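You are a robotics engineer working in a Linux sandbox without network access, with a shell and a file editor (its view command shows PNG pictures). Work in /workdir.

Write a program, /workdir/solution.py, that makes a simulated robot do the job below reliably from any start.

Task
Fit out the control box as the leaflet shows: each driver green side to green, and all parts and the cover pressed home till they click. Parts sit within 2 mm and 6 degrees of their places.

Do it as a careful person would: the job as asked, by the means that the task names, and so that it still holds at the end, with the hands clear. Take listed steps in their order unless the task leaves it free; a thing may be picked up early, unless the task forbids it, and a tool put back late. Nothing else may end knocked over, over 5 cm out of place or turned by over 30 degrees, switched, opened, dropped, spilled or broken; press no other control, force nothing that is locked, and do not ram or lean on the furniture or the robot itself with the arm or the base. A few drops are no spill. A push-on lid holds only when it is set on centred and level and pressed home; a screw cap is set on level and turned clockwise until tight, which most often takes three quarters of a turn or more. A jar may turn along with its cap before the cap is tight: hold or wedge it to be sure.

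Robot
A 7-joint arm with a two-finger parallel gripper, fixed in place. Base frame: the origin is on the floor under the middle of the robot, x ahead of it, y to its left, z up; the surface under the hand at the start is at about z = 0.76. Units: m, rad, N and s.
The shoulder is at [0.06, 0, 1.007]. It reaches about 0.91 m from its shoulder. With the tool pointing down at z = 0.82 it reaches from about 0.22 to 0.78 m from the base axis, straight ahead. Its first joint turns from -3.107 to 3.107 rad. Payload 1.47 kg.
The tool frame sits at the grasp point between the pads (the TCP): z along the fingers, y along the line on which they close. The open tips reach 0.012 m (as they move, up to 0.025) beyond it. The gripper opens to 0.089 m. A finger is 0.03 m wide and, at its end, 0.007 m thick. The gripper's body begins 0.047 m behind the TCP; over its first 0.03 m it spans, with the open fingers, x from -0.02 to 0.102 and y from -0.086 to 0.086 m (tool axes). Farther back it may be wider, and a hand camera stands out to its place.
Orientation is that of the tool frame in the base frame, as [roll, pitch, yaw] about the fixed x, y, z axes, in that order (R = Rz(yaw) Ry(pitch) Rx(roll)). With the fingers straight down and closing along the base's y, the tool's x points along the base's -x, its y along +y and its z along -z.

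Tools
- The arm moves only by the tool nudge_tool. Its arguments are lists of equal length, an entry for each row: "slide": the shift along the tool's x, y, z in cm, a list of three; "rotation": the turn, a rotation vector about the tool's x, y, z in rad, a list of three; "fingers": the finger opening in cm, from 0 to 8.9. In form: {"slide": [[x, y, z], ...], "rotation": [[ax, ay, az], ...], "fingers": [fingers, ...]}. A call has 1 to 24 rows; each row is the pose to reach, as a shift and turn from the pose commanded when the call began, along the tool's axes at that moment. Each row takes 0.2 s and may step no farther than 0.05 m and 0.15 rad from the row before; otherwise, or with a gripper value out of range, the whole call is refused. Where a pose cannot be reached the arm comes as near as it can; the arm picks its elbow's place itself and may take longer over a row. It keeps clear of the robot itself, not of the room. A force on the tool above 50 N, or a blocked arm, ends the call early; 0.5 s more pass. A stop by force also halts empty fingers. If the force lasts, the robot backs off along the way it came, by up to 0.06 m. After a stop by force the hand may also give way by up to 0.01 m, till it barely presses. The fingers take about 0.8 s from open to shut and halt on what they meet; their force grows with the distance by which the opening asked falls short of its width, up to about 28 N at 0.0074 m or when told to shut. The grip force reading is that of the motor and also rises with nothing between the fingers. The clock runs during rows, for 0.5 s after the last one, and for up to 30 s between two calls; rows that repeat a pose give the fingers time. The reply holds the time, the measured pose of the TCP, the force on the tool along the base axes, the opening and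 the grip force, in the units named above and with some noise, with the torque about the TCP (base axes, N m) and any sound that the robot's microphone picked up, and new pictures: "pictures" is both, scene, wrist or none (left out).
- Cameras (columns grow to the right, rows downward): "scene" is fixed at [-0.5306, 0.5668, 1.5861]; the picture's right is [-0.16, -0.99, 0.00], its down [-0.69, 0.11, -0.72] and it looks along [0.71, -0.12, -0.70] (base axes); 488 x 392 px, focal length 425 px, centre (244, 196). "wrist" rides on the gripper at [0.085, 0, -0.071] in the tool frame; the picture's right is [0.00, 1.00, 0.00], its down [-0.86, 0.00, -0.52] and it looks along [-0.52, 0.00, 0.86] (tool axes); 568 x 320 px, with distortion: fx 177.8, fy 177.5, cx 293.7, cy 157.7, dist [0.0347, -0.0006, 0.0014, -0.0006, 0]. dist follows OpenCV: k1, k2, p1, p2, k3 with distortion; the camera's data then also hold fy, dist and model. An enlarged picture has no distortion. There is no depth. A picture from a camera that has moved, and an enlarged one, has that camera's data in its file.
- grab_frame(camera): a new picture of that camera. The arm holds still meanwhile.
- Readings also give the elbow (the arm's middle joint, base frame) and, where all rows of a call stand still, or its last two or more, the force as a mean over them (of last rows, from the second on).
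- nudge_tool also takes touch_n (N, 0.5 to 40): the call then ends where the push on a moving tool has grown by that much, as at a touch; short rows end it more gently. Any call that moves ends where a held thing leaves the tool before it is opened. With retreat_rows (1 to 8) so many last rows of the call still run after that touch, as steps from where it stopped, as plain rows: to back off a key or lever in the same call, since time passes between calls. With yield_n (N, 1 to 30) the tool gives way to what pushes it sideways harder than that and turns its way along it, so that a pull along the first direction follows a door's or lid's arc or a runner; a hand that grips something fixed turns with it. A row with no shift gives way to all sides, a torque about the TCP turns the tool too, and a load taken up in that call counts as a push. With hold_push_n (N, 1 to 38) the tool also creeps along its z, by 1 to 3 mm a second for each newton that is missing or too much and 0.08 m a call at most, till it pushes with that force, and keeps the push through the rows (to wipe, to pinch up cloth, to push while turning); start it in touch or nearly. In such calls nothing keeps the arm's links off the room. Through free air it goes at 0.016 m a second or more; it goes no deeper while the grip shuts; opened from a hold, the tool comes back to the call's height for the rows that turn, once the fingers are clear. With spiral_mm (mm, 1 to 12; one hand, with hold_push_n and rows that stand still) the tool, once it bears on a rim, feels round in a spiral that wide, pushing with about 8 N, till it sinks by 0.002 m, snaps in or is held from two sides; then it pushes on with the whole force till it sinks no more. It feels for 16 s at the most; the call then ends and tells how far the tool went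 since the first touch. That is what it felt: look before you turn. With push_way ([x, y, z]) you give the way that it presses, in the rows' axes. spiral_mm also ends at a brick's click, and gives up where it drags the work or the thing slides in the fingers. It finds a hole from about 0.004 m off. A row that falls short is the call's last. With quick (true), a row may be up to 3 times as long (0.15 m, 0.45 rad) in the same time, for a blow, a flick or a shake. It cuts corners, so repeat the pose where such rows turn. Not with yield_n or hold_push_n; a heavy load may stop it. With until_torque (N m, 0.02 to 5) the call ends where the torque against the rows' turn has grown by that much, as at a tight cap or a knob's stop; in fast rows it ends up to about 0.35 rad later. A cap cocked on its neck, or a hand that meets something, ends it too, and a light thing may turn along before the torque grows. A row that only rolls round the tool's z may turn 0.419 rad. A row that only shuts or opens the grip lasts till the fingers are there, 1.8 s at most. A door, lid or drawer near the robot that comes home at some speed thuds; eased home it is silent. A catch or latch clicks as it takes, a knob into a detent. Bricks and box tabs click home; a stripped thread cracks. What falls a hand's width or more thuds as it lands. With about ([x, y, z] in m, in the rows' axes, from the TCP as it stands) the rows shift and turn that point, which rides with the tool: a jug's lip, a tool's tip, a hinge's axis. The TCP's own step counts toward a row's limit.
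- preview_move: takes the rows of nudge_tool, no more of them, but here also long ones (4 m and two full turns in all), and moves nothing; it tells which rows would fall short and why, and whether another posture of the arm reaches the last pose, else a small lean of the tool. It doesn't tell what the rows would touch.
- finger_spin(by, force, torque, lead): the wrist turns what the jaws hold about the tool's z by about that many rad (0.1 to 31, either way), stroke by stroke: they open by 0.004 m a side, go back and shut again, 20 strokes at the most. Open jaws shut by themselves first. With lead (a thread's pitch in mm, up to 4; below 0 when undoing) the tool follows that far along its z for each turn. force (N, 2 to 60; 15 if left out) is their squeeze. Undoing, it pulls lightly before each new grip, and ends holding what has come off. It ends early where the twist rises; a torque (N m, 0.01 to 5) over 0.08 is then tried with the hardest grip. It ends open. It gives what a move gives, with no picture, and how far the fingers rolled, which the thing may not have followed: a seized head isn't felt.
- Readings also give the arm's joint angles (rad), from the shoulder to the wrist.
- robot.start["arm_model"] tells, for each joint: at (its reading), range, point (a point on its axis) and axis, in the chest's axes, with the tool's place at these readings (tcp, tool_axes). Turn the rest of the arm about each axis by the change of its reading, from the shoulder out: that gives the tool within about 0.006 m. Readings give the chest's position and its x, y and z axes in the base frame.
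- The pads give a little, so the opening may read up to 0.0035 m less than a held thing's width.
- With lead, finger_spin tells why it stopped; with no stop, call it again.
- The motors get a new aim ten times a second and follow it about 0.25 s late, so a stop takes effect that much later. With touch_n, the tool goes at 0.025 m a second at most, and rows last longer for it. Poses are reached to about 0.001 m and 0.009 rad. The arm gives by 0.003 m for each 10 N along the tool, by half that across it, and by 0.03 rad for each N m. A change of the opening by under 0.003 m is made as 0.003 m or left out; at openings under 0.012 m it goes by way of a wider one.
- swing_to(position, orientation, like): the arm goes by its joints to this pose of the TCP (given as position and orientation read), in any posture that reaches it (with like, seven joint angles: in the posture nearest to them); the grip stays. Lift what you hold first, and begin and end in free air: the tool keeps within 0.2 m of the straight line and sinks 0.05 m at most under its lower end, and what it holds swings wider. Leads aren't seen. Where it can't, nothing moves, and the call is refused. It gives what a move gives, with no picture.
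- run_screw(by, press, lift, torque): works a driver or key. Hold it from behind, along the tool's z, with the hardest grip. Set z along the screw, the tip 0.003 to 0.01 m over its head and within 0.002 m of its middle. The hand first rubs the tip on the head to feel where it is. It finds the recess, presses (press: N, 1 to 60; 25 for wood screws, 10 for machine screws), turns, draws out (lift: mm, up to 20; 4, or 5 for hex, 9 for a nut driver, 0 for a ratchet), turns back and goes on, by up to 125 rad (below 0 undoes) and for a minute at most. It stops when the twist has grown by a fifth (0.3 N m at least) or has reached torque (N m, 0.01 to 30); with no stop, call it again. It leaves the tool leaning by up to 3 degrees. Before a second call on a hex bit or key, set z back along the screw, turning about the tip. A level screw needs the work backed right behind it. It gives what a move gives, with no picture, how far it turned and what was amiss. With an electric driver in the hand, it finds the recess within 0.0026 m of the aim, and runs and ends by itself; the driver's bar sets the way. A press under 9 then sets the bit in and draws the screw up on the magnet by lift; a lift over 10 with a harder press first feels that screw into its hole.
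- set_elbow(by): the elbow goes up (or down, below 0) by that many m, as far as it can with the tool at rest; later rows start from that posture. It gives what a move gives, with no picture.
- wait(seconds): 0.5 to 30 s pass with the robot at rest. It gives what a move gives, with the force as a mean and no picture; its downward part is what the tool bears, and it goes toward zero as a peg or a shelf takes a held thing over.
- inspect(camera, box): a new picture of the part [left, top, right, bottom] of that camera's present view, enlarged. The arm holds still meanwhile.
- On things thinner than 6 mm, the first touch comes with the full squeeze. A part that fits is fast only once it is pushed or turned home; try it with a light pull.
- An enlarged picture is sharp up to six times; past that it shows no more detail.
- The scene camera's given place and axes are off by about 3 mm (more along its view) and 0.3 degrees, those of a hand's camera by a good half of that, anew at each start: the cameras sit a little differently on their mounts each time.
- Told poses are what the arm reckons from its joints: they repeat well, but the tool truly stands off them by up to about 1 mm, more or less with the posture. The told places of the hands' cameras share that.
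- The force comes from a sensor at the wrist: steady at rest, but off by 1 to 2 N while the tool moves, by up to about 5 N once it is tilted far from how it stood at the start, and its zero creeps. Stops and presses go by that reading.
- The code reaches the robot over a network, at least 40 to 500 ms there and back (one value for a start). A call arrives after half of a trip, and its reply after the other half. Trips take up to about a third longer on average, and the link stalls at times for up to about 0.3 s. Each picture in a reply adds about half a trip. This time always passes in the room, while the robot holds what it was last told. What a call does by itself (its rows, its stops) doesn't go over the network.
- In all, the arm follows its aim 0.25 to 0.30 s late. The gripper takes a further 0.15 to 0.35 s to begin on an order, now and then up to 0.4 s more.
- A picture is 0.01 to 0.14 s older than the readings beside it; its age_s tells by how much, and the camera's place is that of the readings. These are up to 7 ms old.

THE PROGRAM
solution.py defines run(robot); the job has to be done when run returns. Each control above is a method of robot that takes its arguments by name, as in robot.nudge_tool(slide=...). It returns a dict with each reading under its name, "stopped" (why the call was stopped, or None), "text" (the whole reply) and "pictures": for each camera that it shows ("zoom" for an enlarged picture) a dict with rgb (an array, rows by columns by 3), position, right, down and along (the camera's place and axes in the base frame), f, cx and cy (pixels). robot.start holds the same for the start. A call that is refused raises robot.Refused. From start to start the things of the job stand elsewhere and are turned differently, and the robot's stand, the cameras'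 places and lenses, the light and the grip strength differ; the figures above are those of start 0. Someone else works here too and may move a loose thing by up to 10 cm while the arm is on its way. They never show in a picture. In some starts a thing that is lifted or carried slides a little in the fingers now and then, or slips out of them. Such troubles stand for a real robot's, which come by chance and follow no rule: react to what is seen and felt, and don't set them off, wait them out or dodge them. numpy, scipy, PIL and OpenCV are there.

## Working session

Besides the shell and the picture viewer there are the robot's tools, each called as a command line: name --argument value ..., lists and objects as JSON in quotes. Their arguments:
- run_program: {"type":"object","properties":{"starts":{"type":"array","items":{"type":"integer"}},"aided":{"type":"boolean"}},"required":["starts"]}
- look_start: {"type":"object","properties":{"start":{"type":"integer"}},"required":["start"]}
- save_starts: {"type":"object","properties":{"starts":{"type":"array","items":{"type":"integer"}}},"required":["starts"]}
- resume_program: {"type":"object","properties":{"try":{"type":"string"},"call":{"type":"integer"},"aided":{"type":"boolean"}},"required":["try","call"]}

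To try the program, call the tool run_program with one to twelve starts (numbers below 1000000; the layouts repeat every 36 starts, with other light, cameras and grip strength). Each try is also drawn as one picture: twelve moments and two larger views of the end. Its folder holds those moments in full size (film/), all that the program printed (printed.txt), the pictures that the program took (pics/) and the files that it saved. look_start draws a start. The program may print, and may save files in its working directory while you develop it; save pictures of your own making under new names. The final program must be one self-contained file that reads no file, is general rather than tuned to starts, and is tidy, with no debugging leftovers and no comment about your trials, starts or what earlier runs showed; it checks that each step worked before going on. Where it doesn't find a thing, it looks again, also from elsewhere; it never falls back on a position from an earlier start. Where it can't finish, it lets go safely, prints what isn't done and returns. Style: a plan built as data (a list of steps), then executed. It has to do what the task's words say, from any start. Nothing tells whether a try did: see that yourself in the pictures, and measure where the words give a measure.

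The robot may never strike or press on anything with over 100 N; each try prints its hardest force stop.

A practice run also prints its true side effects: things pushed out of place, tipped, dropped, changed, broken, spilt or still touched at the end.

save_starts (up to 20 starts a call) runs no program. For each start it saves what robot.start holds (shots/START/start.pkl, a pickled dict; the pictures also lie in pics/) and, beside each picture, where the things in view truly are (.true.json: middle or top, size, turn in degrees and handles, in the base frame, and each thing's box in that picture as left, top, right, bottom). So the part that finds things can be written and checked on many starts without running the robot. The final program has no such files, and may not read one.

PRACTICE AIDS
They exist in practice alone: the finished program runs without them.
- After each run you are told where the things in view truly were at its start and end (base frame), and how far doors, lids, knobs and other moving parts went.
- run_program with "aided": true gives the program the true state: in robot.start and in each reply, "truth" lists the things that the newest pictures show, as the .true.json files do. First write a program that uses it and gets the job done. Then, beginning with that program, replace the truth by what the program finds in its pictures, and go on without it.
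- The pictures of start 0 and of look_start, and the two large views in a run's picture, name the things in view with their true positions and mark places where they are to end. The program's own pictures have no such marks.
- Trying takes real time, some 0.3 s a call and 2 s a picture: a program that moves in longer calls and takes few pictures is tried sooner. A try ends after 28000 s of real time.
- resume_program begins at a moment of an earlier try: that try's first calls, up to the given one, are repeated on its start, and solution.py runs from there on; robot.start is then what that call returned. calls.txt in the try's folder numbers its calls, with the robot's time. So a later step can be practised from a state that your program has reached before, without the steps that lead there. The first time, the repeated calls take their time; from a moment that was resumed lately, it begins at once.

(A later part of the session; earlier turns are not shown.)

```bash
cd /workdir && cat src/d_arm.py src/e_room.py
```

```text
# ---------------------------------------------------------------- the arm

CAMERA = np.array([85.0, 0.0, -71.0])
TIP = np.array([0.0, 0.0, 24.7])
WRIST = np.array([0.0, 0.0, -247.0])
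REACH = 721.0
NOTHING = np.zeros((0, 3))


def tool_axes(yaw, tilt=0.0):
    """Fingers down, the camera toward `yaw`; a positive tilt raises the camera."""
    return turn(Z * (yaw + np.pi)) @ turn(Y * tilt) @ np.diag([-1.0, 1, -1, 1])


def tool_at(point, axes, anchor=TIP):
    """The pose with these axes that has a point of the tool at a point of the room."""
    return shift(point - carry(axes, anchor)) @ axes


def finger_points(opening):
    """Points on the outline of the fingers' ends."""
    tips = lattice(np.linspace(-15, 15, 9), opening / 2 + np.array([0, 3.5, 7]), [TIP[2]])
    rest = lattice([-15, 0, 15], [opening / 2 + 8], [14]), lattice([-15, 0, 15], [opening / 2 + 15], [0])
    one = np.concatenate([tips, *rest])
    return np.r_[one, one * [1, -1, 1]]


def swept_points(opening):
    """Points around the space that the fingers' ends pass through as they shut."""
    ys = np.linspace(-1, 1, 13)
    sides = [lattice([-15, 15], ys * (opening / 2 + thick), [z]) for z, thick in ((20, 7.3), (14, 8), (7, 11), (0, 15))]
    return np.concatenate([lattice(np.linspace(-15, 15, 11), ys * (opening / 2 + 7), [TIP[2]]), *sides])


def fingers_shape(opening):
    half = opening / 2
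    return Shape([block for side in (-1, 1) for block in (
        (-15, 15, side * half, side * (half + 7), -30, TIP[2], "black"),
        (-15, 15, side * half, side * (half + 15), -40, 5, "black"))], 50)


BODY_POINTS = np.concatenate([lattice([-15, 15], [-55, 55], [-25]),
                              lattice([-22, 20, 60, 104], [-88, -45, 0, 45, 88], [-47]),
                              lattice([-60, 0, 100], [-65, 65], [-125]), lattice([-70, 70], [-70, 70], [-215])])


def glide(start, goal, spin=None, pace=30.0):
    """Poses that take the fingertips straight to the goal, turning by `spin` about the vertical."""
    if spin is None:
        spin = wrap(heading(goal[:3, 1]) - heading(start[:3, 1]))
    rest = turn_vector(inverse(start) @ turn(-spin * Z) @ goal)
    first, last = carry(start, TIP), carry(goal, TIP)
    angle = abs(spin) + np.linalg.norm(rest)
    count = int(max((np.linalg.norm(last - first) + 25 * angle) / pace, angle / 0.125)) + 1
    return [tool_at(first + s * (last - first), turn(s * spin * Z) @ axes_of(start) @ turn(s * rest))
            for s in np.arange(1, count + 1) / count]


class Arm:
    """The robot's controls in mm, with the newest readings."""

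    def __init__(self, robot):
        self.robot = robot
        start = robot.start
        self.shoulder = 1000 * (start["chest position"] + start["arm_model"]["point"][1] @ np.array(start["chest axes"]))
        self.opening = 89.0
        self.clicks = 0
        self.read(start)
        self.lens = start["pictures"]["wrist"]
        self.camera = inverse(self.pose) @ camera_pose(self.lens)
        self.mount = np.eye(4)

    def read(self, reply):
        self.pose = shift(1000 * np.array(reply["position"]))
        self.pose[:3, :3] = Rotation.from_euler("xyz", reply["orientation"]).as_matrix()
        self.aim = self.pose
        self.tip = carry(self.pose, TIP)
        self.joints = np.array(reply["joint angles"])
        self.width = 1000 * reply["gripper_width"]
        self.force = np.array(reply.get("mean force", reply["contact_force"]))
        self.clicks += bool(re.search("heard:.*(snap|click)", reply["text"]))
        return reply["stopped"]

    def look(self, point=None, size=0.0, others=()):
        """A picture of the wrist camera: all of it, or `size` mm high around a point."""
        half = middle = whole = np.array(self.lens["rgb"].shape[1::-1]) / 2
        if point is not None:
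            seen = carry(inverse(self.pose @ self.camera), point)
            slope = np.clip(seen[:2] / max(seen[2], 1), -2, 2)
            bulge = 1 + self.lens["dist"][0] * slope @ slope
            half = whole * np.clip(size * self.lens["f"] / max(seen[2], 1) / (2 * whole[1]), 0.15, 1)
            middle = np.clip((self.lens["cx"], self.lens["cy"]) + self.lens["f"] * bulge * slope, half, 2 * whole - half)
        reply = self.robot.inspect(camera="wrist", box=[int(v) for v in (*(middle - half), *(middle + half))])
        return View(reply["pictures"]["zoom"], self.pose @ self.camera, self.mount, others)

    def nudge(self, poses, pressing=False, **options):
        """One call's rows; tells whether a force that was to be expected ended it."""
        steps = [inverse(self.aim) @ pose for pose in poses]
        stopped = self.read(self.robot.nudge_tool(
            slide=[(s[:3, 3] / 10).tolist() for s in steps], rotation=[turn_vector(s).tolist() for s in steps],
            fingers=[self.opening / 10] * len(steps), **options))
        miss = inverse(poses[-1]) @ self.pose
        if stopped and not ((pressing or options) and "force" in stopped):
            raise Trouble(stopped.split(";")[0])
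        if not stopped and np.linalg.norm(miss[:3, 3]) > 40:
            raise Trouble("the arm fell short")
        # The joints move in small steps, so after a short move the aim is a better guide than the reading.
        if not stopped and np.linalg.norm(miss[:3, 3]) < 1.2 and np.linalg.norm(steps[-1][:3, 3]) < 40:
            self.aim = moved(poses[-1], 0.3 * np.r_[miss[:3, 3], turn_vector(miss)])
        return bool(stopped)

    def follow(self, poses, **options):
        poses = [self.within_reach(pose) for pose in list(poses) + poses[-1:] * 2]
        while poses:
            count = 16 if len(poses) > 20 else 20
            if self.nudge(glide(self.aim, poses[0], pace=45)[:4] + poses[1:count], **options):
                return True
            poses = poses[count:]
        return False

    def move(self, goal, pace=30.0):
        self.follow(glide(self.aim, goal, pace=pace))

    def rise(self, by):
        self.move(shift(by * Z) @ self.aim, pace=15)

    def rise_to(self, height):
        if self.tip[2] < BENCH + height:
            self.move(shift(Z * (BENCH + height - self.tip[2])) @ self.aim)

    def lift_elbow(self):
        self.read(self.robot.set_elbow(by=0.2))

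    def grip(self, opening):
        self.opening = opening
        self.follow([self.aim] * 2)

    def feel(self, goal, force=3.0):
        """Go straight to the goal, slower toward the end; tells whether a touch came first."""
        length = np.linalg.norm(goal[:3, 3] - self.aim[:3, 3])
        near = shift(unit(self.aim[:3, 3] - goal[:3, 3]) * min(length, 7)) @ goal
        return self.follow(glide(self.aim, near, pace=3.5) + glide(near, goal, pace=1.2), touch_n=force)

    def bear_down(self, upright, zero):
        """Push a little harder, with the tool as it stood and no side force; tells whether the force limit ended it."""
        lever, force = self.tip - self.shoulder, self.force - zero
        inward = unit(lever * [1, 1, 0]) * lever[2] / gap(self.tip, self.shoulder) * (force[2] > 2)
        righting = turn_about(carry(self.aim, TIP), 0.5 * turn_vector(upright @ inverse(self.pose)))
        goal = shift((2.5 if force[2] < 38 else 1.2) * (inward - Z) + 0.15 * force * [1, 1, 0]) @ righting @ self.aim
        stopped = self.follow([goal], pressing=True)
        self.aim = self.pose if stopped else goal
        return stopped

    def press(self, limit, travel, balk=None):
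        """Press down from a touch till it clicks, then ease off. Tells whether it did, and how far the tool sank.

        It also ends at the force `limit`, after `travel` mm, or at the force `balk` if nothing gives.
        """
        upright, zero, clicks = self.pose, self.force * [1, 1, 0], self.clicks
        stopped, top = self.bear_down(upright, zero), self.tip[2]
        for _ in range(40):
            sunk = top - self.tip[2]
            if stopped or self.clicks > clicks or np.linalg.norm(self.force) > limit or sunk > travel:
                break
            if balk and self.force[2] > balk and sunk < 0.55:
                break
            stopped = self.bear_down(upright, zero)
        sunk = top - self.tip[2]
        self.move(self.pose, pace=10)
        return self.clicks > clicks, sunk

    def within_reach(self, pose):
        """The pose, drawn level toward the robot if the arm is too short for it."""
        lever = carry(pose, WRIST) - self.shoulder
        excess = np.hypot(*lever[:2]) - np.sqrt(max(REACH ** 2 - lever[2] ** 2, 0))
        return shift(-max(excess, 0) * unit(lever * [1, 1, 0])) @ pose

    def bearing(self, pose):
        return heading(carry(pose, -150 * Z) - self.shoulder)

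    def twist(self, pose):
        """How far the camera is turned from pointing away from the robot."""
        return wrap(heading(pose[:3, 1]) + np.pi / 2 - self.bearing(pose))

    def strain(self, pose):
        """A cost for stretching the arm and twisting the wrist; over 100 where it can't be done."""
        reach, twist = np.linalg.norm(carry(pose, WRIST) - self.shoulder), abs(self.twist(pose))
        return max(reach - 690, 0) / 12 + 100 * max(reach - REACH + 3, 0) + 0.08 * twist ** 2 + 10 * max(twist - 2.75, 0)

    def spin_to(self, goal):
        """The turn about the vertical that reaches the goal without running the wrist into its stop."""
        now = self.twist(self.pose)
        if abs(now + self.joints[6]) > 4.5:
            now -= 2 * np.pi * np.sign(now)
        return self.twist(goal) - now + wrap(self.bearing(goal) - self.bearing(self.pose))


# ---------------------------------------------------------------- the bench and what is on it

class Room:
    """What is known of the bench, and how to move over it without touching anything."""

    def __init__(self, arm):
        self.arm = arm
        self.edge = None
        self.poses = {}
        self.fitted = []
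        self.views = []
        self.details = []
        self.emptied = []
        self.doubted = []
        self.carried, self.load = None, NOTHING

    def parts(self):
        """The parts in the box, as (shape, pose) pairs."""
        return [(part.shape, self.poses[BOX] @ part.seat) for part in self.fitted]

    def things(self):
        return [thing for thing in self.poses.items() if thing[0] is not self.carried] + self.parts()

    def relief(self, middle):
        """A function for the height, with a little margin, of what stands under points near a place."""
        heights = surface(self.things(), (middle + square(241, 1)).reshape(-1, 3))
        heights = cv2.dilate(heights.reshape(241, 241), np.ones((3, 3)))
        return lambda points: heights[tuple(np.clip(points - middle + 120.5, 0, 240).astype(int).T[:2])].T

    def refit(self, shape, views):
        """Make a big thing's pose better with close pictures of a piece of it."""
        poses = self.poses[shape], fit(shape, self.poses[shape], views, (3, 2, 1.5, 1), (2, 2, 0.01, 1e-4, 1e-4, 0.02))
        self.poses[shape] = max(poses, key=lambda pose: support(shape, pose, views, 1))

    def remember(self, view, more=()):
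        """Note which of a picture's rays end on the bench or on a known thing."""
        view.clear = cv2.erode(cv2.medianBlur(view.colour("ground"), 3), np.ones((2, 2)))
        for shape, pose in [*self.things(), *more]:
            if shape is not TRAY:
                view.clear = np.maximum(view.clear, view.outline(shape, pose))
        return view

    def doubt(self, points, views, margin):
        """For each row of points, how many were never seen to be clear."""
        height = np.maximum(points[..., 2:] - BENCH - margin, 0)
        clear = (self.depth(points) < 12) | (height[..., 0] > 290)
        for view, share in product(views, (0, 0.5, 1)):
            column = points * [1, 1, 0] + Z * (BENCH + share * height)
            clear = np.maximum(clear, view.sample(view.clear, column))
        return np.clip(1.6 - 2 * clear, 0, 1).sum(1)

    def risk(self, points, views, margin):
        """For each row of points, how many are in doubt or come near a known thing."""
        flat = points.reshape(-1, 3)
        near = np.zeros(len(flat))
        for shape, pose in self.things():
            local = carry(inverse(pose), flat)
            close = np.linalg.norm(local - shape.middle, axis=1) < shape.radius + margin
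            near[close] = np.maximum(near[close], np.clip(1.5 - 1.5 * shape.distance(local[close]) / margin, 0, 2))
        return 2 * near.reshape(points.shape[:2]).sum(1) + self.doubt(points, views, margin)

    def depth(self, points):
        """How far the points lie behind the bench's front edge."""
        return carry(inverse(self.edge), points)[..., 0]

    def body_risk(self, poses, extra=NOTHING):
        points = np.r_[BODY_POINTS, self.load, extra]
        return self.risk(np.array([carry(pose, points) for pose in poses]), self.views, 8)

    def best(self, poses, costs, extra=NOTHING):
        """The index of the pose that is easiest to reach and least likely to touch anything."""
        strains = np.array([self.arm.strain(pose) for pose in poses])
        if strains.min() > 100:
            raise Trouble("out of reach")
        return (costs + np.where(strains > 100, np.inf, strains) + self.body_risk(poses, extra)).argmin()

    def route(self, goal, height, back, early):
        """Up to a height, across and down; `back` toward the robot, with this share of the turn made first."""
        arm, spin = self.arm, self.arm.spin_to(goal)
        up, over = (shift(Z * max(0, BENCH + height - carry(p, TIP)[2])) @ p for p in (arm.aim, goal))
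        blend = [up] + glide(up, over, spin)
        middle = (carry(up, TIP) + carry(over, TIP)) / 2 - back * self.edge[:3, 0]
        via = tool_at(middle, axes_of(blend[int(early * (len(blend) - 1))]))
        first = wrap(heading(via[:3, 1]) - heading(up[:3, 1]) - early * spin) + early * spin
        legs = glide(arm.aim, up) + glide(up, via, first) + glide(via, over, spin - first) + glide(over, goal)
        return [arm.within_reach(pose) for pose in legs]

    def travel(self, goal):
        """Go to the goal by the lowest way that is clear; a load stays over the bench."""
        arm = self.arm
        extra = lattice([-16, 16], np.array([-1, 1]) * (arm.width / 2 + 10), [TIP[2] + 6])
        hang = carry(goal, TIP)[2] - carry(goal, np.r_[extra, self.load])[:, 2].min()
        heights = (20, 45, 75, 130, 320) if gap(arm.tip, carry(goal, TIP)) < 70 else (70, 130, 320)
        ways = product(heights, (0,) if self.carried else (0, 120), (0.5, 0, 1))
        least, chosen = np.inf, None
        for cost, (height, back, early) in sorted((0.01 * w[0] + 0.02 * w[1] + 0.3 * (w[2] != 0.5), w) for w in ways):
            if cost < least - 0.2:
                route = self.route(goal, height + hang, back, early)
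                cost += self.body_risk(route, extra).sum() + 10 * max(max(abs(arm.twist(p)) for p in route) - 2.9, 0)
                least, chosen = min((least, chosen), (cost, route), key=lambda pair: pair[0])
        arm.follow(chosen)

    def stand_over(self, point, offsets, yaw=None, spins=(0, -0.5, 0.5, -1, 1, -1.5, 1.5, -2, 2), tilt=0.0, unlike=None):
        """Go to where a point lies at one of some offsets in the tool's frame, to see it unlike from another eye."""
        bearing = heading(point - self.arm.shoulder)
        yaw = bearing if yaw is None else yaw
        poses, costs = [], []
        for offset, spin, lean, rise in product(offsets, spins, (0, 0.15, 0.3, 0.45, 0.6), (0, 40)):
            axes = turn(-lean * level(bearing + np.pi / 2)) @ tool_axes(yaw + spin, tilt)
            poses.append(tool_at(point, axes, offset + Z * rise))
            costs.append(abs(spin) + 2 * lean + rise / 20)
            if unlike is not None:
                apart = np.linalg.norm(unit(carry(poses[-1], CAMERA) - point) - unit(unlike - point))
                costs[-1] += 20 * max(0.5 - apart, 0)
        self.travel(poses[self.best(poses, costs, finger_points(self.arm.width)[::4])])

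    def grid(self, pitch, height, depth=(0, 340)):
        """Points on the stretch of bench where the things of the job may lie."""
        return carry(self.edge, sheet(np.arange(*depth, pitch), np.arange(-800, 800, pitch), height))

    # ------------------------------------------------------------ the big things

    def overview(self):
        """Find the bench's front edge and, roughly, the box, the cover and the tray."""
        arm = self.arm
        for bearing in (0, 0.6, -0.6):
            arm.rise_to(400)
            goal = tool_at(590 * level(bearing) + Z * (BENCH + 520), tool_axes(bearing, 0.4), CAMERA)
            arm.follow(glide(arm.aim, goal, arm.spin_to(goal)))
            arm.lift_elbow()
            view = arm.look()
            self.edge, contrast = front_edge(view)
            for shape in (BOX, COVER, TRAY):
                pose = standing_poses(shape, view, self.grid(4, 0, (40, 330)), 1)[0]
                self.poses[shape] = fit(shape, pose, [view], (8, 6, 4, 3), FLAT)
            if contrast > 0.1 and support(BOX, self.poses[BOX], [view], 3) > 0.1:
                self.views = [self.remember(view)]
                return
        raise Trouble("the control box is nowhere to be seen")

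    def measure_box(self):
        """Fit the box from three sides, which also tells how the camera sits on the hand."""
        arm, middle = self.arm, carry(self.poses[BOX], BOX.middle)
        views = []
        for spin, tilt in ((0.9, 0), (0, 0.3), (-0.9, 0)):
            self.stand_over(middle, [(35, 0, 115)], heading(middle) + spin, (0, -0.3, 0.3, -0.6, 0.6), tilt)
            views.append(arm.look(middle, 165, self.parts()))
            self.views.append(self.remember(arm.look()))
        pose, mount = calibrate(BOX, self.poses[BOX], views)
        if min(support(BOX, pose, [view], 1) for view in views) < 0.2:
            raise Trouble("the box is not where it was seen")
        self.poses[BOX], arm.mount = pose, mount
        for view in self.views + self.details:
            view.pose = view.told @ mount
        trays = [fit(TRAY, self.poses[TRAY] @ turn(flip * Z), self.details, (5, 3, 2, 1.5), FLAT) for flip in (0, np.pi)]
        self.poses[TRAY] = max(trays, key=lambda tray: support(TRAY, tray, self.details, 1.5))

    def locate(self, shape):
        """Find the box or the cover anew, since somebody may have moved it."""
        arm, near = self.arm, self.poses[shape][:3, 3] * [1, 1, 0] + Z * BENCH
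        aside = np.array([60, 0, 30]) * (self.carried is COVER)
        self.stand_over(near, [aside + (45, 0, 250)])
        view = arm.look(near, 380)
        poses = [shift(near) @ turn(heading(self.poses[shape][:3, 0]) * Z)] + standing_poses(shape, view, near + square(64, 4), 2)
        poses = [fit(shape, pose, [view], (6, 4, 3, 2), FLAT) for pose in poses]
        pose = max(poses, key=lambda p: colour_score(shape, p, view))
        middle, views = carry(pose, shape.middle), []
        self.poses[shape] = pose
        for offset in ((70, 0, 130), (0, 30, 140)):
            self.stand_over(middle, [aside + offset])
            views.append(arm.look(middle, 200, self.parts() * (shape is BOX)))
        self.poses[shape] = fit(shape, pose, views, (4, 3, 2, 1.5, 1), FLAT)
        if support(shape, self.poses[shape], views, 1.5) < 0.15:
            self.overview()
            raise Trouble("the box or its cover is not where it was seen")
        return self.poses[shape]

    # ------------------------------------------------------------ the loose parts

    def scan(self, spot):
        """Two pictures from above that show the bench from front to back around a spot."""
        self.stand_over(spot, [(-20, 0, 345)], heading(self.edge[:3, 0]), (0,), 0.2)
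        self.keep(self.arm.look())
        return [self.arm.look(spot + way * self.edge[:3, 0], 230, self.parts()) for way in (-85, 85)]

    def keep(self, view):
        """Add a wide picture to the first few and the last few."""
        self.views = self.views[:6] + self.views[6:][-3:] + [self.remember(view)]

    def survey(self, stations=(-60, 230)):
        """Scan the bench at stations along its edge, counted from the box."""
        along = carry(inverse(self.edge), self.poses[BOX][:3, 3])[1]
        self.emptied = []
        self.details = [view for station in stations for view in self.scan(carry(self.edge, [170, along + station, 0]))]

    def patches(self, colour, views, grid):
        """Patches of a colour as (score, place) pairs, with less weight on those that proved to be something else."""
        found = []
        for view in views:
            for score, place in spots(view, colour, grid):
                rise = surface(self.things(), place[None])[0] + 8 - place[2]
                place = place + (view.eye - place) * rise / (view.eye[2] - place[2])
                found.append((score * 0.25 ** sum(gap(place, other) < 22 for other in self.doubted), place))
        return found

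    def sightings(self, colour, near=None):
        """Where a colour shows, the likeliest first: in the survey, or else in a new scan around a point."""
        if near is None:
            found = [spot for spot in self.patches(colour, self.details, self.grid(2, 8))
                     if all(gap(spot[1], other) > 16 for other in self.emptied)]
        else:
            spot = near * [1, 1, 0] + Z * BENCH
            found = self.patches(colour, self.scan(spot), spot + 8 * Z + square(160, 2))
            found = [(score / (50 + gap(place, near)), place) for score, place in found]
        places = []
        for _, place in sorted(found, key=lambda spot: -spot[0]):
            if all(gap(place, other) > 16 for other in places):
                places.append(place)
        return places

    def close_look(self, colour, near):
        """Two close pictures of a part that should lie near a point, and the point made better."""
        arm = self.arm
        doubts = sum(gap(near, other) < 22 for other in self.doubted)
        self.stand_over(near, [(60, 0, 100)], heading(near - arm.shoulder) + 1.3 * np.sin(2 * doubts))
        self.keep(arm.look())
        found = self.patches(colour, [arm.look(near, 120, self.parts())], near + square(50, 2))
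        if not found:
            return None, near
        near = max(found, key=lambda spot: spot[0] / (15 + gap(spot[1], near)))[1]
        first = arm.look(near, 80, self.parts())
        offsets = [(-10, 30, 100), (-10, -30, 100), (45, 85, 95), (45, -85, 95)]
        self.stand_over(near, offsets, heading(arm.pose[:3, 0]), (0, -0.4, 0.4), unlike=first.eye)
        return [first, arm.look(near, 80, self.parts())], near
```

```bash
cd /workdir && cat src/f_hand.py
```

```text
# ---------------------------------------------------------------- handling

SIDE_TILT = 1.38
Grasp = namedtuple("Grasp", "tool opening width cheeks")


def grip_axes(across, lean=0.0):
    """Tool axes that close along a direction and point down, but for a lean about that direction."""
    down = unit(across * across[2] - Z)
    axes = np.eye(4)
    axes[:3, :3] = np.array([np.cross(across, down), across, down]).T
    return axes @ turn(-lean * Y)


def tilted_pose(corner, yaw, tilt=SIDE_TILT):
    """The hand tilted, or on its side, with the lower corner of the fingertips at a point."""
    return tool_at(corner, tool_axes(yaw, tilt), TIP - 15 * X)


def coverage(tool, cheeks):
    """The share of the worse covered of two faces that lies between the fingers."""
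    x, _, z = carry(inverse(tool), cheeks).transpose(2, 0, 1)
    return (np.clip(15 - np.abs(x), 0, 1) * np.clip(TIP[2] - z, 0, 1)).mean(1).min()


class Hand:
    """Finding loose parts, gripping them, turning them upright and setting them down."""

    def __init__(self, arm, room):
        self.arm, self.room = arm, room
        self.stage = None
        self.grasp = None
        self.held = None
        self.tare = 0.0
        self.start_afresh()

    def start_afresh(self):
        """Forget the part that was handled last."""
        self.last_seen = None
        self.fresh = []
        self.failed = []
        self.shoved = 0
        self.room.doubted = []

    # ------------------------------------------------------------ finding

    def examine(self, part, near, expected):
        """How surely the part lies near a point, and its pose."""
        room = self.room
        views, near = room.close_look(part.colour, near)
        if not views:
            return 0, None
        for shape in (BOX, TRAY):
            if shape.distance(carry(inverse(room.poses[shape]), [near]))[0] < 15:
                room.refit(shape, views)
        score, pose = find_pose(part.shape, views, near, room.things(), expected)
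        self.fresh = [room.remember(view, [(part.shape, pose)]) for view in views]
        if any(np.linalg.norm(pose[:3, 3] - seat[:3, 3]) < 8 for _, seat in room.parts()):
            return 0, None
        return score * (0.4 + 0.6 * max(share_of_colour(part.shape, pose, v, part.colour) for v in views)), pose

    def places(self, colour):
        """Places to look for a part: where it was, around there, and then all over the bench."""
        room = self.room
        if self.last_seen is None:
            self.last_seen = next(iter(room.sightings(colour)), None)
        if self.last_seen is not None:
            yield self.last_seen
            yield from room.sightings(colour, self.last_seen)[:2]
        yield from room.sightings(colour)[:1]
        for stations in ((-60, 230), (-460, -220, 60, 320)):
            room.survey(stations)
            yield from room.sightings(colour)[:3]

    def find(self, part, expected=None):
        """The pose of a loose part."""
        for place in self.places(part.colour):
            score, pose = self.examine(part, place, expected)
            self.room.emptied.append(place)
            if score > 0.28:
                self.last_seen = carry(pose, part.shape.middle)
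                return pose
            if pose is not None:
                self.room.doubted.append(carry(pose, part.shape.middle))
        raise Trouble(f"the {part.name} is nowhere to be seen")

    # ------------------------------------------------------------ gripping

    def finger_risk(self, tools, openings, margin=0.0):
        """For each pose, how likely the fingers are to come down on something."""
        fingers = np.array([carry(tool, finger_points(opening)) for tool, opening in zip(tools, openings)])
        ground = self.room.relief(fingers.mean((0, 1)))(fingers)
        return 2 * (fingers[..., 2] < ground + margin).sum(1) + 0.6 * self.room.doubt(fingers, self.fresh or self.room.views, 1.5)

    def choose(self, options):
        """The best of some (grasp, cost) pairs and its cost, sparing those like the ones that have failed."""
        options = [option for option in options if self.arm.strain(option[0].tool) < 100]
        if not options:
            return None, np.inf
        grasps, costs = zip(*options)
        tools = np.array([grasp.tool for grasp in grasps])
        costs = costs + self.finger_risk(tools, [grasp.opening for grasp in grasps])
        for tool, (point, spread) in product(self.failed, ((TIP, 6), (CAMERA, 50))):
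            costs += 2.5 * np.exp(-(np.linalg.norm((tools - tool)[:, :3] @ [*point, 1], axis=1) / spread) ** 2)
        best = self.room.best(tools, costs)
        return grasps[best], costs[best]

    def close_on(self, grasp, shape, pose, overshoot=0.0, anyhow=False):
        """Come straight down from just above a grasp and shut the fingers, if need be on whatever sides they meet."""
        arm = self.arm
        arm.grip(grasp.opening)
        self.tare = arm.force[2]
        if arm.feel(shift(-overshoot * Z) @ grasp.tool):
            arm.rise(0.3)
        self.failed.append(grasp.tool)
        if arm.pose[2, 3] - grasp.tool[2, 3] > 2.5 and coverage(arm.pose, grasp.cheeks) < 0.3:
            raise Trouble("the fingers came down on something")
        arm.grip(0)
        self.grasp = grasp._replace(width=max(arm.width + 0.5, 4.5)) if anyhow else grasp
        self.check_hold()
        self.held = inverse(arm.pose) @ pose
        self.held[1, 3] -= carry(inverse(arm.pose), grasp.cheeks)[..., 1].mean()
        spans = [np.linspace(lo, hi, 2 + int((hi - lo) / 35)) for lo, hi in zip(shape.lo.min(0), shape.hi.max(0))]
        self.room.carried, self.room.load = shape, carry(self.held, lattice(*spans))

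    def check_hold(self):
        if abs(self.arm.width - self.grasp.width + 0.5) > 2:
            raise Trouble("the fingers don't hold it as they should")

    def take_from_above(self, grasp, shape, pose, overshoot=0.0, anyhow=False):
        if grasp is None:
            raise Trouble("the fingers have no room")
        self.room.travel(shift(32 * Z) @ grasp.tool)
        self.close_on(grasp, shape, pose, overshoot, anyhow)

    def lift_alone(self):
        """Lift a part a little, and make sure by the weight that nothing else comes with it."""
        arm, start = self.arm, self.arm.aim
        arm.rise(14)
        arm.grip(0)
        self.check_hold()
        if self.tare - arm.force[2] > 0.6:
            arm.feel(start)
            self.let_go()
            raise Trouble("the fingers caught hold of something else")
        self.failed.pop()

    def top_grasps(self, part, pose):
        """Ways to take a lying part from above, squarely or not, with their costs."""
        shape, ground = part.shape, self.room.relief(pose[:3, 3])
        corners = carry(pose, shape.corners)
        spare = np.clip(0.075 * np.ptp(corners[:, 2]), 0.6, 2)
        for axis, swing, margin in product(range(3), np.arange(-2, 3) * 0.35, (5, 2.5)):
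            across, cheeks = carry(turn(swing * Z), pose[:3, axis]), carry(pose, shape.cheeks(axis))
            if abs(across[2]) > 0.65:
                continue
            if abs(across[2]) < 0.04:
                across = unit(across * [1, 1, 0])
            extent, middle = corners @ across, cheeks.mean((0, 1))
            middle += across * ((extent.min() + extent.max()) / 2 - middle @ across)
            opening, down = np.ptp(extent) + 2 * margin, grip_axes(across)[:3, 2]
            swept = swept_points(opening)
            for lean, slide in product(np.arange(-5, 6) * 0.15, np.arange(-4, 5) * 4):
                axes = grip_axes(across, lean)
                tool = tool_at(middle + slide * unit(axes[:3, 0] * [1, 1, 0]), axes)
                points = carry(tool, swept)
                tool = shift(down * ((points[:, 2] - ground(points)).min() - spare) / -down[2]) @ tool
                covered = coverage(tool, cheeks)
                cost = ((1, 0, 3)[axis] + 5 * abs(swing) + 3 * abs(lean) + 2.5 - margin / 2 + abs(slide) / 12
                        + np.interp(covered, (0.15, 0.35, 1), (9, 4, 0)))
                if covered > 0.15:
                    for flip in (0, np.pi):
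                        yield Grasp(tool @ turn(flip * Z), opening, np.ptp(extent), cheeks), cost

    def pushes(self, body, ground):
        """The best few shifts, with their costs, that take some points to where there is room and reach."""
        room, middle = self.room, body.mean(0)
        pushes = np.array([length * level(a) for length in (15, 30, 55, 85) for a in np.arange(24) * np.pi / 12])
        ways = np.concatenate([body + share * pushes[:, None] for share in (0.25, 0.5, 0.75, 1)], 1)
        ends = middle + pushes
        around = ends[:, None] + [radius * level(a) for radius in (8, 16, 24) for a in np.arange(12) * np.pi / 6]
        views = self.fresh + room.views[-1:]
        costs = (40 * (ways[..., 2] + 1.5 < ground(ways)).mean(1) + 40 * room.doubt(ways, views, 1.5) / ways.shape[1]
                 + 12 * (np.abs(ground(around) - ground(ends)[:, None]) > 1).mean(1) + 0.2 * room.doubt(around, views, 1.5)
                 + np.maximum(45 - room.depth(ends), 0) + np.linalg.norm(pushes, axis=1) / 30
                 + [max(gap(end, self.arm.shoulder) - 710, 0) / 10 for end in ends])
        return [(pushes[k], costs[k]) for k in costs.argsort()[:40]]

    def shoves(self, part, pose):
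        """Ways to push a part along with the fingertips, as (cost, tool, opening, push)."""
        corners, ground = carry(pose, part.shape.corners), self.room.relief(pose[:3, 3])
        body = carry(pose, part.shape.edge_points[::len(part.shape.edge_points) // 40])
        stances = [(np.pi, 0), (np.pi, 0.3), (np.pi, 0.5), (np.pi, 0.75), (0, 0), (0, -0.3), *product((1.57, -1.57), (0, 0.4))]
        for (push, cost), (spin, tilt), opening in product(self.pushes(body, ground), stances, (0, 9)):
            course = turn(heading(push) * Z)
            points, thing = carry(tool_axes(spin, tilt), swept_points(opening)), corners @ course[:3, :3]
            low = points[points[:, 2] < points[:, 2].min() + np.ptp(thing[:, 2]) + 1]
            rear = thing[thing[:, 0] < thing[:, 0].mean(), 2].max()
            for aside in (0, 4, -4):
                place = [thing[:, 0].min() - 2.5 - low[:, 0].max(), thing[:, 1].mean() + aside - low[:, 1].mean(), 0]
                way = np.concatenate([carry(course, points + place) + share * push for share in np.linspace(0, 1, 6)])
                place[2] = (ground(way) - way[:, 2]).max() + 0.8
                overlap = rear - place[2] - points[:, 2].min()
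                if overlap > 1.5:
                    yield (cost + 8 / overlap + 2 * abs(tilt) + abs(aside) / 3 + (opening == 0) * gap(push, 0) / 40,
                           course @ shift(place) @ tool_axes(spin, tilt), opening, push + 2.5 * unit(push))

    def shove(self, part, pose):
        """Push a part that is hard to grip into the open, or nearer; gives the pose that it should have then."""
        arm, room = self.arm, self.room
        self.shoved += 1
        options = [option for option in self.shoves(part, pose) if arm.strain(option[1]) < 100]
        if not options:
            return pose
        costs, tools, openings, pushes = zip(*options)
        costs = costs + self.finger_risk(tools, openings) + room.body_risk([shift(p) @ t for p, t in zip(pushes, tools)])
        _, tool, opening, push = options[room.best(tools, costs)]
        room.travel(shift(32 * Z) @ tool)
        arm.grip(opening)
        if arm.feel(tool):
            arm.rise(0.5)
        start = arm.aim
        arm.follow(glide(start, shift(push) @ start, pace=4), touch_n=4)
        pose = shift((arm.pose - start)[:3, 3] - 2.5 * unit(push)) @ pose
        self.last_seen = carry(pose, part.shape.middle)
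        arm.move(shift(-3 * unit(push)) @ arm.aim)
        arm.rise(30)
        arm.grip(32)
        return pose

    def seat_cost(self, tool):
        """The cost of working at a socket so: the camera should have the box in view, the fingers room."""
        room = self.room
        box, fingers = room.poses[BOX], carry(tool, finger_points(20))
        outward = np.clip(carry(inverse(box), tool[:3, 3])[0] / 15, -3, 3) * (tool[:3, 0] @ box[:3, 0])
        return outward + sum(20 * (shape.distance(carry(inverse(pose), fingers)).min() < 3) for shape, pose in room.parts())

    def upright_grasps(self, part, pose):
        """Ways to take a standing part by its ends so that it can be put on its socket."""
        seat = self.room.poses[BOX] @ part.seat
        cheeks, width = carry(pose, part.shape.cheeks(1)), np.ptp(part.shape.corners[:, 1])
        for sign, lean in product((1, -1), (0, -0.08, 0.08)):
            grip = tool_at(Z * (0.8 + 15 * abs(lean)), grip_axes(sign * Y, lean))
            cost = self.arm.strain(seat @ grip) + self.room.body_risk([seat @ grip])[0] + self.seat_cost(seat @ grip)
            yield Grasp(pose @ grip, width + 10, width, cheeks), cost + 20 * abs(lean)

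    # ------------------------------------------------------------ turning upright

    def choose_stage(self):
        """A clear spot at the front edge, with x along the way that the hand points to grip from the side."""
        arm, room = self.arm, self.room
        stages, poses, costs = [], [], []
        for along, depth, slant in product(range(-700, 700, 20), (50, 62), np.arange(-0.9, 1, 0.15)):
            stage = room.edge @ shift([depth, along, 0]) @ turn(slant * Z)
            spot, yaw = stage[:3, 3], heading(stage[:3, 0])
            across, reach = abs(wrap(yaw - heading(spot - arm.shoulder))), gap(spot, arm.shoulder)
            if across > 1 and 430 < reach < 715:
                stages.append(stage)
                poses.append(tilted_pose(spot, yaw))
                costs.append(2 * abs(across - 1.15) + 2 * abs(slant) + reach / 300 + (62 - depth) / 30)
        ring = np.array([radius * level(a) for radius in (20, 38) for a in np.arange(16) * np.pi / 8])
        behind = lattice([45, 80, 115, 150], [-80, -40, 0, 40, 80], [30])
        around = np.array([carry(stage, np.r_[ring + 8 * Z, behind]) for stage in stages])
        self.stage = stages[room.best(poses, costs + room.risk(around, room.views, 14))]

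    def side_axes(self, pose):
        """The level axis of a part to grip it across, and the way to come at it, its top first."""
        axis = 1 if abs(pose[2, 1]) < abs(pose[2, 0]) + 0.3 else 0
        way = unit(np.cross(pose[:3, axis], Z))
        return axis, way * (-1 if way @ (pose[:3, 2] - 0.3 * self.stage[:3, 0]) > 0 else 1)

    def on_stage(self, pose):
        axis, way = self.side_axes(pose)
        return gap(pose[:3, 3], self.stage[:3, 3]) < 22 and way @ self.stage[:3, 0] > 0.96 and abs(pose[2, axis]) < 0.12

    def take_from_side(self, part, pose):
        """Grip a part on the stage with the hand on its side, and bring the hand upright."""
        arm, shape = self.arm, part.shape
        axis, way = self.side_axes(pose)
        cheeks, width = carry(pose, shape.cheeks(axis)), np.ptp(shape.corners[:, axis])
        corner = pose[:3, 3] + 10 * way
        if abs(pose[2, 2]) < 0.7:
            # Where the plane through the part at the height of its bite meets the bench.
            corner = carry(pose, part.bite * Z)
            corner += way * (way @ pose[:3, 2]) * pose[2, 2] * (corner[2] - BENCH)
        corner[2] = BENCH + 0.6
        grasp = Grasp(tilted_pose(corner, heading(way)), width + 12, width, cheeks)
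        self.room.travel(tool_at(corner + 55 * Z, tool_axes(heading(way))))
        arm.move(shift(32 * Z) @ grasp.tool)
        self.close_on(grasp, shape, pose, 2.5)
        self.straighten()
        self.check_hold()
        self.failed.pop()

    def straighten(self):
        """Bring the fingers to point down, rising as they turn."""
        arm = self.arm
        arm.rise(27)
        arm.move(tool_at(arm.tip + 25 * Z, tool_axes(heading(arm.pose[:3, 1]) + np.pi / 2)))
        arm.lift_elbow()

    def set_down(self, part, goals):
        """Put the held part down in the best of some (pose, cost) pairs, and give that pose."""
        arm, shape = self.arm, part.shape
        poses, costs, tools = [], [], []
        for (goal, cost), rock in product(goals, np.arange(-3, 4) * 0.07):
            pose = turn_about(goal[:3, 3], rock * (goal @ inverse(self.held))[:3, 1]) @ goal
            tool = pose @ inverse(self.held)
            fingers = carry(tool, finger_points(arm.width))[:, 2].min()
            tools.append(shift(Z * (BENCH - min(fingers, shape.lowest(pose)))) @ tool)
            poses.append(goal)
            costs.append(cost + 10 * abs(rock) + 0.8 * max(shape.lowest(pose) - fingers + 1, 0))
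        best = self.room.best(tools, costs)
        self.room.travel(shift(16 * Z) @ tools[best])
        arm.feel(shift(-3 * Z) @ tools[best])
        self.let_go()
        return poses[best]

    def let_go(self):
        """Open the fingers, note where the thing now is, and rise clear of it."""
        arm, room = self.arm, self.room
        arm.grip(self.grasp.width + 9)
        pose = arm.pose @ self.held
        self.last_seen = carry(pose, room.carried.middle)
        if room.carried in room.poses:
            room.poses[room.carried] = pose
        room.carried, room.load = None, NOTHING
        arm.rise(35)

    def lay_on_stage(self, part, pose):
        """Set the held part down so that its top faces the hand that will come from the side."""
        rest = part.shape.settled(pose)
        rest = shift((self.stage[:3, 3] - rest[:3, 3]) * [1, 1, 0]) @ rest
        swing = heading(self.stage[:3, 0]) - heading(self.side_axes(rest)[1])
        return self.set_down(part, [(turn_about(rest[:3, 3], swing * Z) @ rest, 0)])

    def stand_on_stage(self, part):
        """Set the held part down as it now hangs, turned whichever way suits the hand."""
        rest = part.shape.settled(self.arm.pose @ self.held)
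        rest = shift((self.stage[:3, 3] + 10 * self.room.edge[:3, 0] - rest[:3, 3]) * [1, 1, 0]) @ rest
        return self.set_down(part, [(turn_about(rest[:3, 3], swing * Z) @ rest, abs(swing))
                                    for swing in np.arange(-4, 5) * 0.4])

    def bring_to_stage(self, part, pose):
        """Carry a lying part to the stage, or else first shove it into the open; gives its new pose."""
        grasp, cost = self.choose(self.top_grasps(part, pose))
        if cost > 9 + 3 * self.shoved:
            return self.shove(part, pose)
        thin = np.ptp(carry(pose, part.shape.corners)[:, 2]) < 8
        self.take_from_above(grasp, part.shape, pose, 2.5 * thin, anyhow=True)
        self.lift_alone()
        return self.lay_on_stage(part, pose)

    def take_upright(self, part, pose):
        """Handle a loose part until it hangs in the fingers with its pins down."""
        for _ in range(8):
            grasp, cost = self.choose(self.upright_grasps(part, pose) if pose[2, 2] > 0.97 else [])
            if cost < 20:
                self.take_from_above(grasp, part.shape, pose)
                self.lift_alone()
                return
            if self.on_stage(pose):
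                self.take_from_side(part, pose)
                if not part.keyed and self.held[2, 2] < -0.9 and abs(self.held[1, 1]) > 0.9:
                    return
                expected = self.stand_on_stage(part)
            else:
                expected = self.bring_to_stage(part, pose)
            pose = self.find(part, expected)
        raise Trouble(f"the {part.name} won't stay upright")

    def see_held(self, shape):
        """Measure where a part sits in the fingers, in which it may have slid; gives the camera's place."""
        arm = self.arm
        pose = arm.pose @ self.held
        view = arm.look(carry(pose, shape.middle), 22 + 1.6 * shape.radius, [(fingers_shape(self.grasp.width), arm.pose)])
        results = []
        for slide, rock in product((0, -1.5, 1.5, 3, 5, 7, 9), (0, -0.12, 0.12)):
            start = shift(-slide * Z) @ pose @ turn(rock * Y)
            found = fit(shape, start, [view], (2.5, 1.8, 1.2, 0.8, 0.5), (1.5, 1, 1.5, 0.02, 0.1, 0.02))
            results.append((support(shape, found, [view]) - 0.03 * bool(slide or rock) - 0.004 * slide, found))
        self.held = inverse(arm.pose) @ max(results, key=lambda result: result[0])[1]
        return view.eye

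    # ------------------------------------------------------------ after a mishap

    def put_aside(self):
        """Lower what is in the fingers onto a clear spot: a part onto the stage, the cover where it stood."""
        arm, room = self.arm, self.room
        goal = tool_at(self.stage[:3, 3] + 10 * room.edge[:3, 0], axes_of(arm.pose))
        if room.carried in room.poses:
            goal = room.poses[room.carried] @ inverse(self.held)
        arm.rise(15)
        room.travel(shift(35 * Z) @ goal)
        arm.feel(shift(-2 * Z) @ goal)

    def recover(self):
        """Get the hand upright, empty and clear."""
        arm, room = self.arm, self.room
        if arm.pose[2, 2] > -0.75:
            self.straighten()
        if room.carried and arm.width > 1.5:
            self.put_aside()
        if room.carried:
            self.let_go()
            self.last_seen[2] = BENCH + 8
        else:
            arm.grip(max(arm.width + 9, 30) if arm.opening == 0 else arm.opening)
            arm.rise(40)
```

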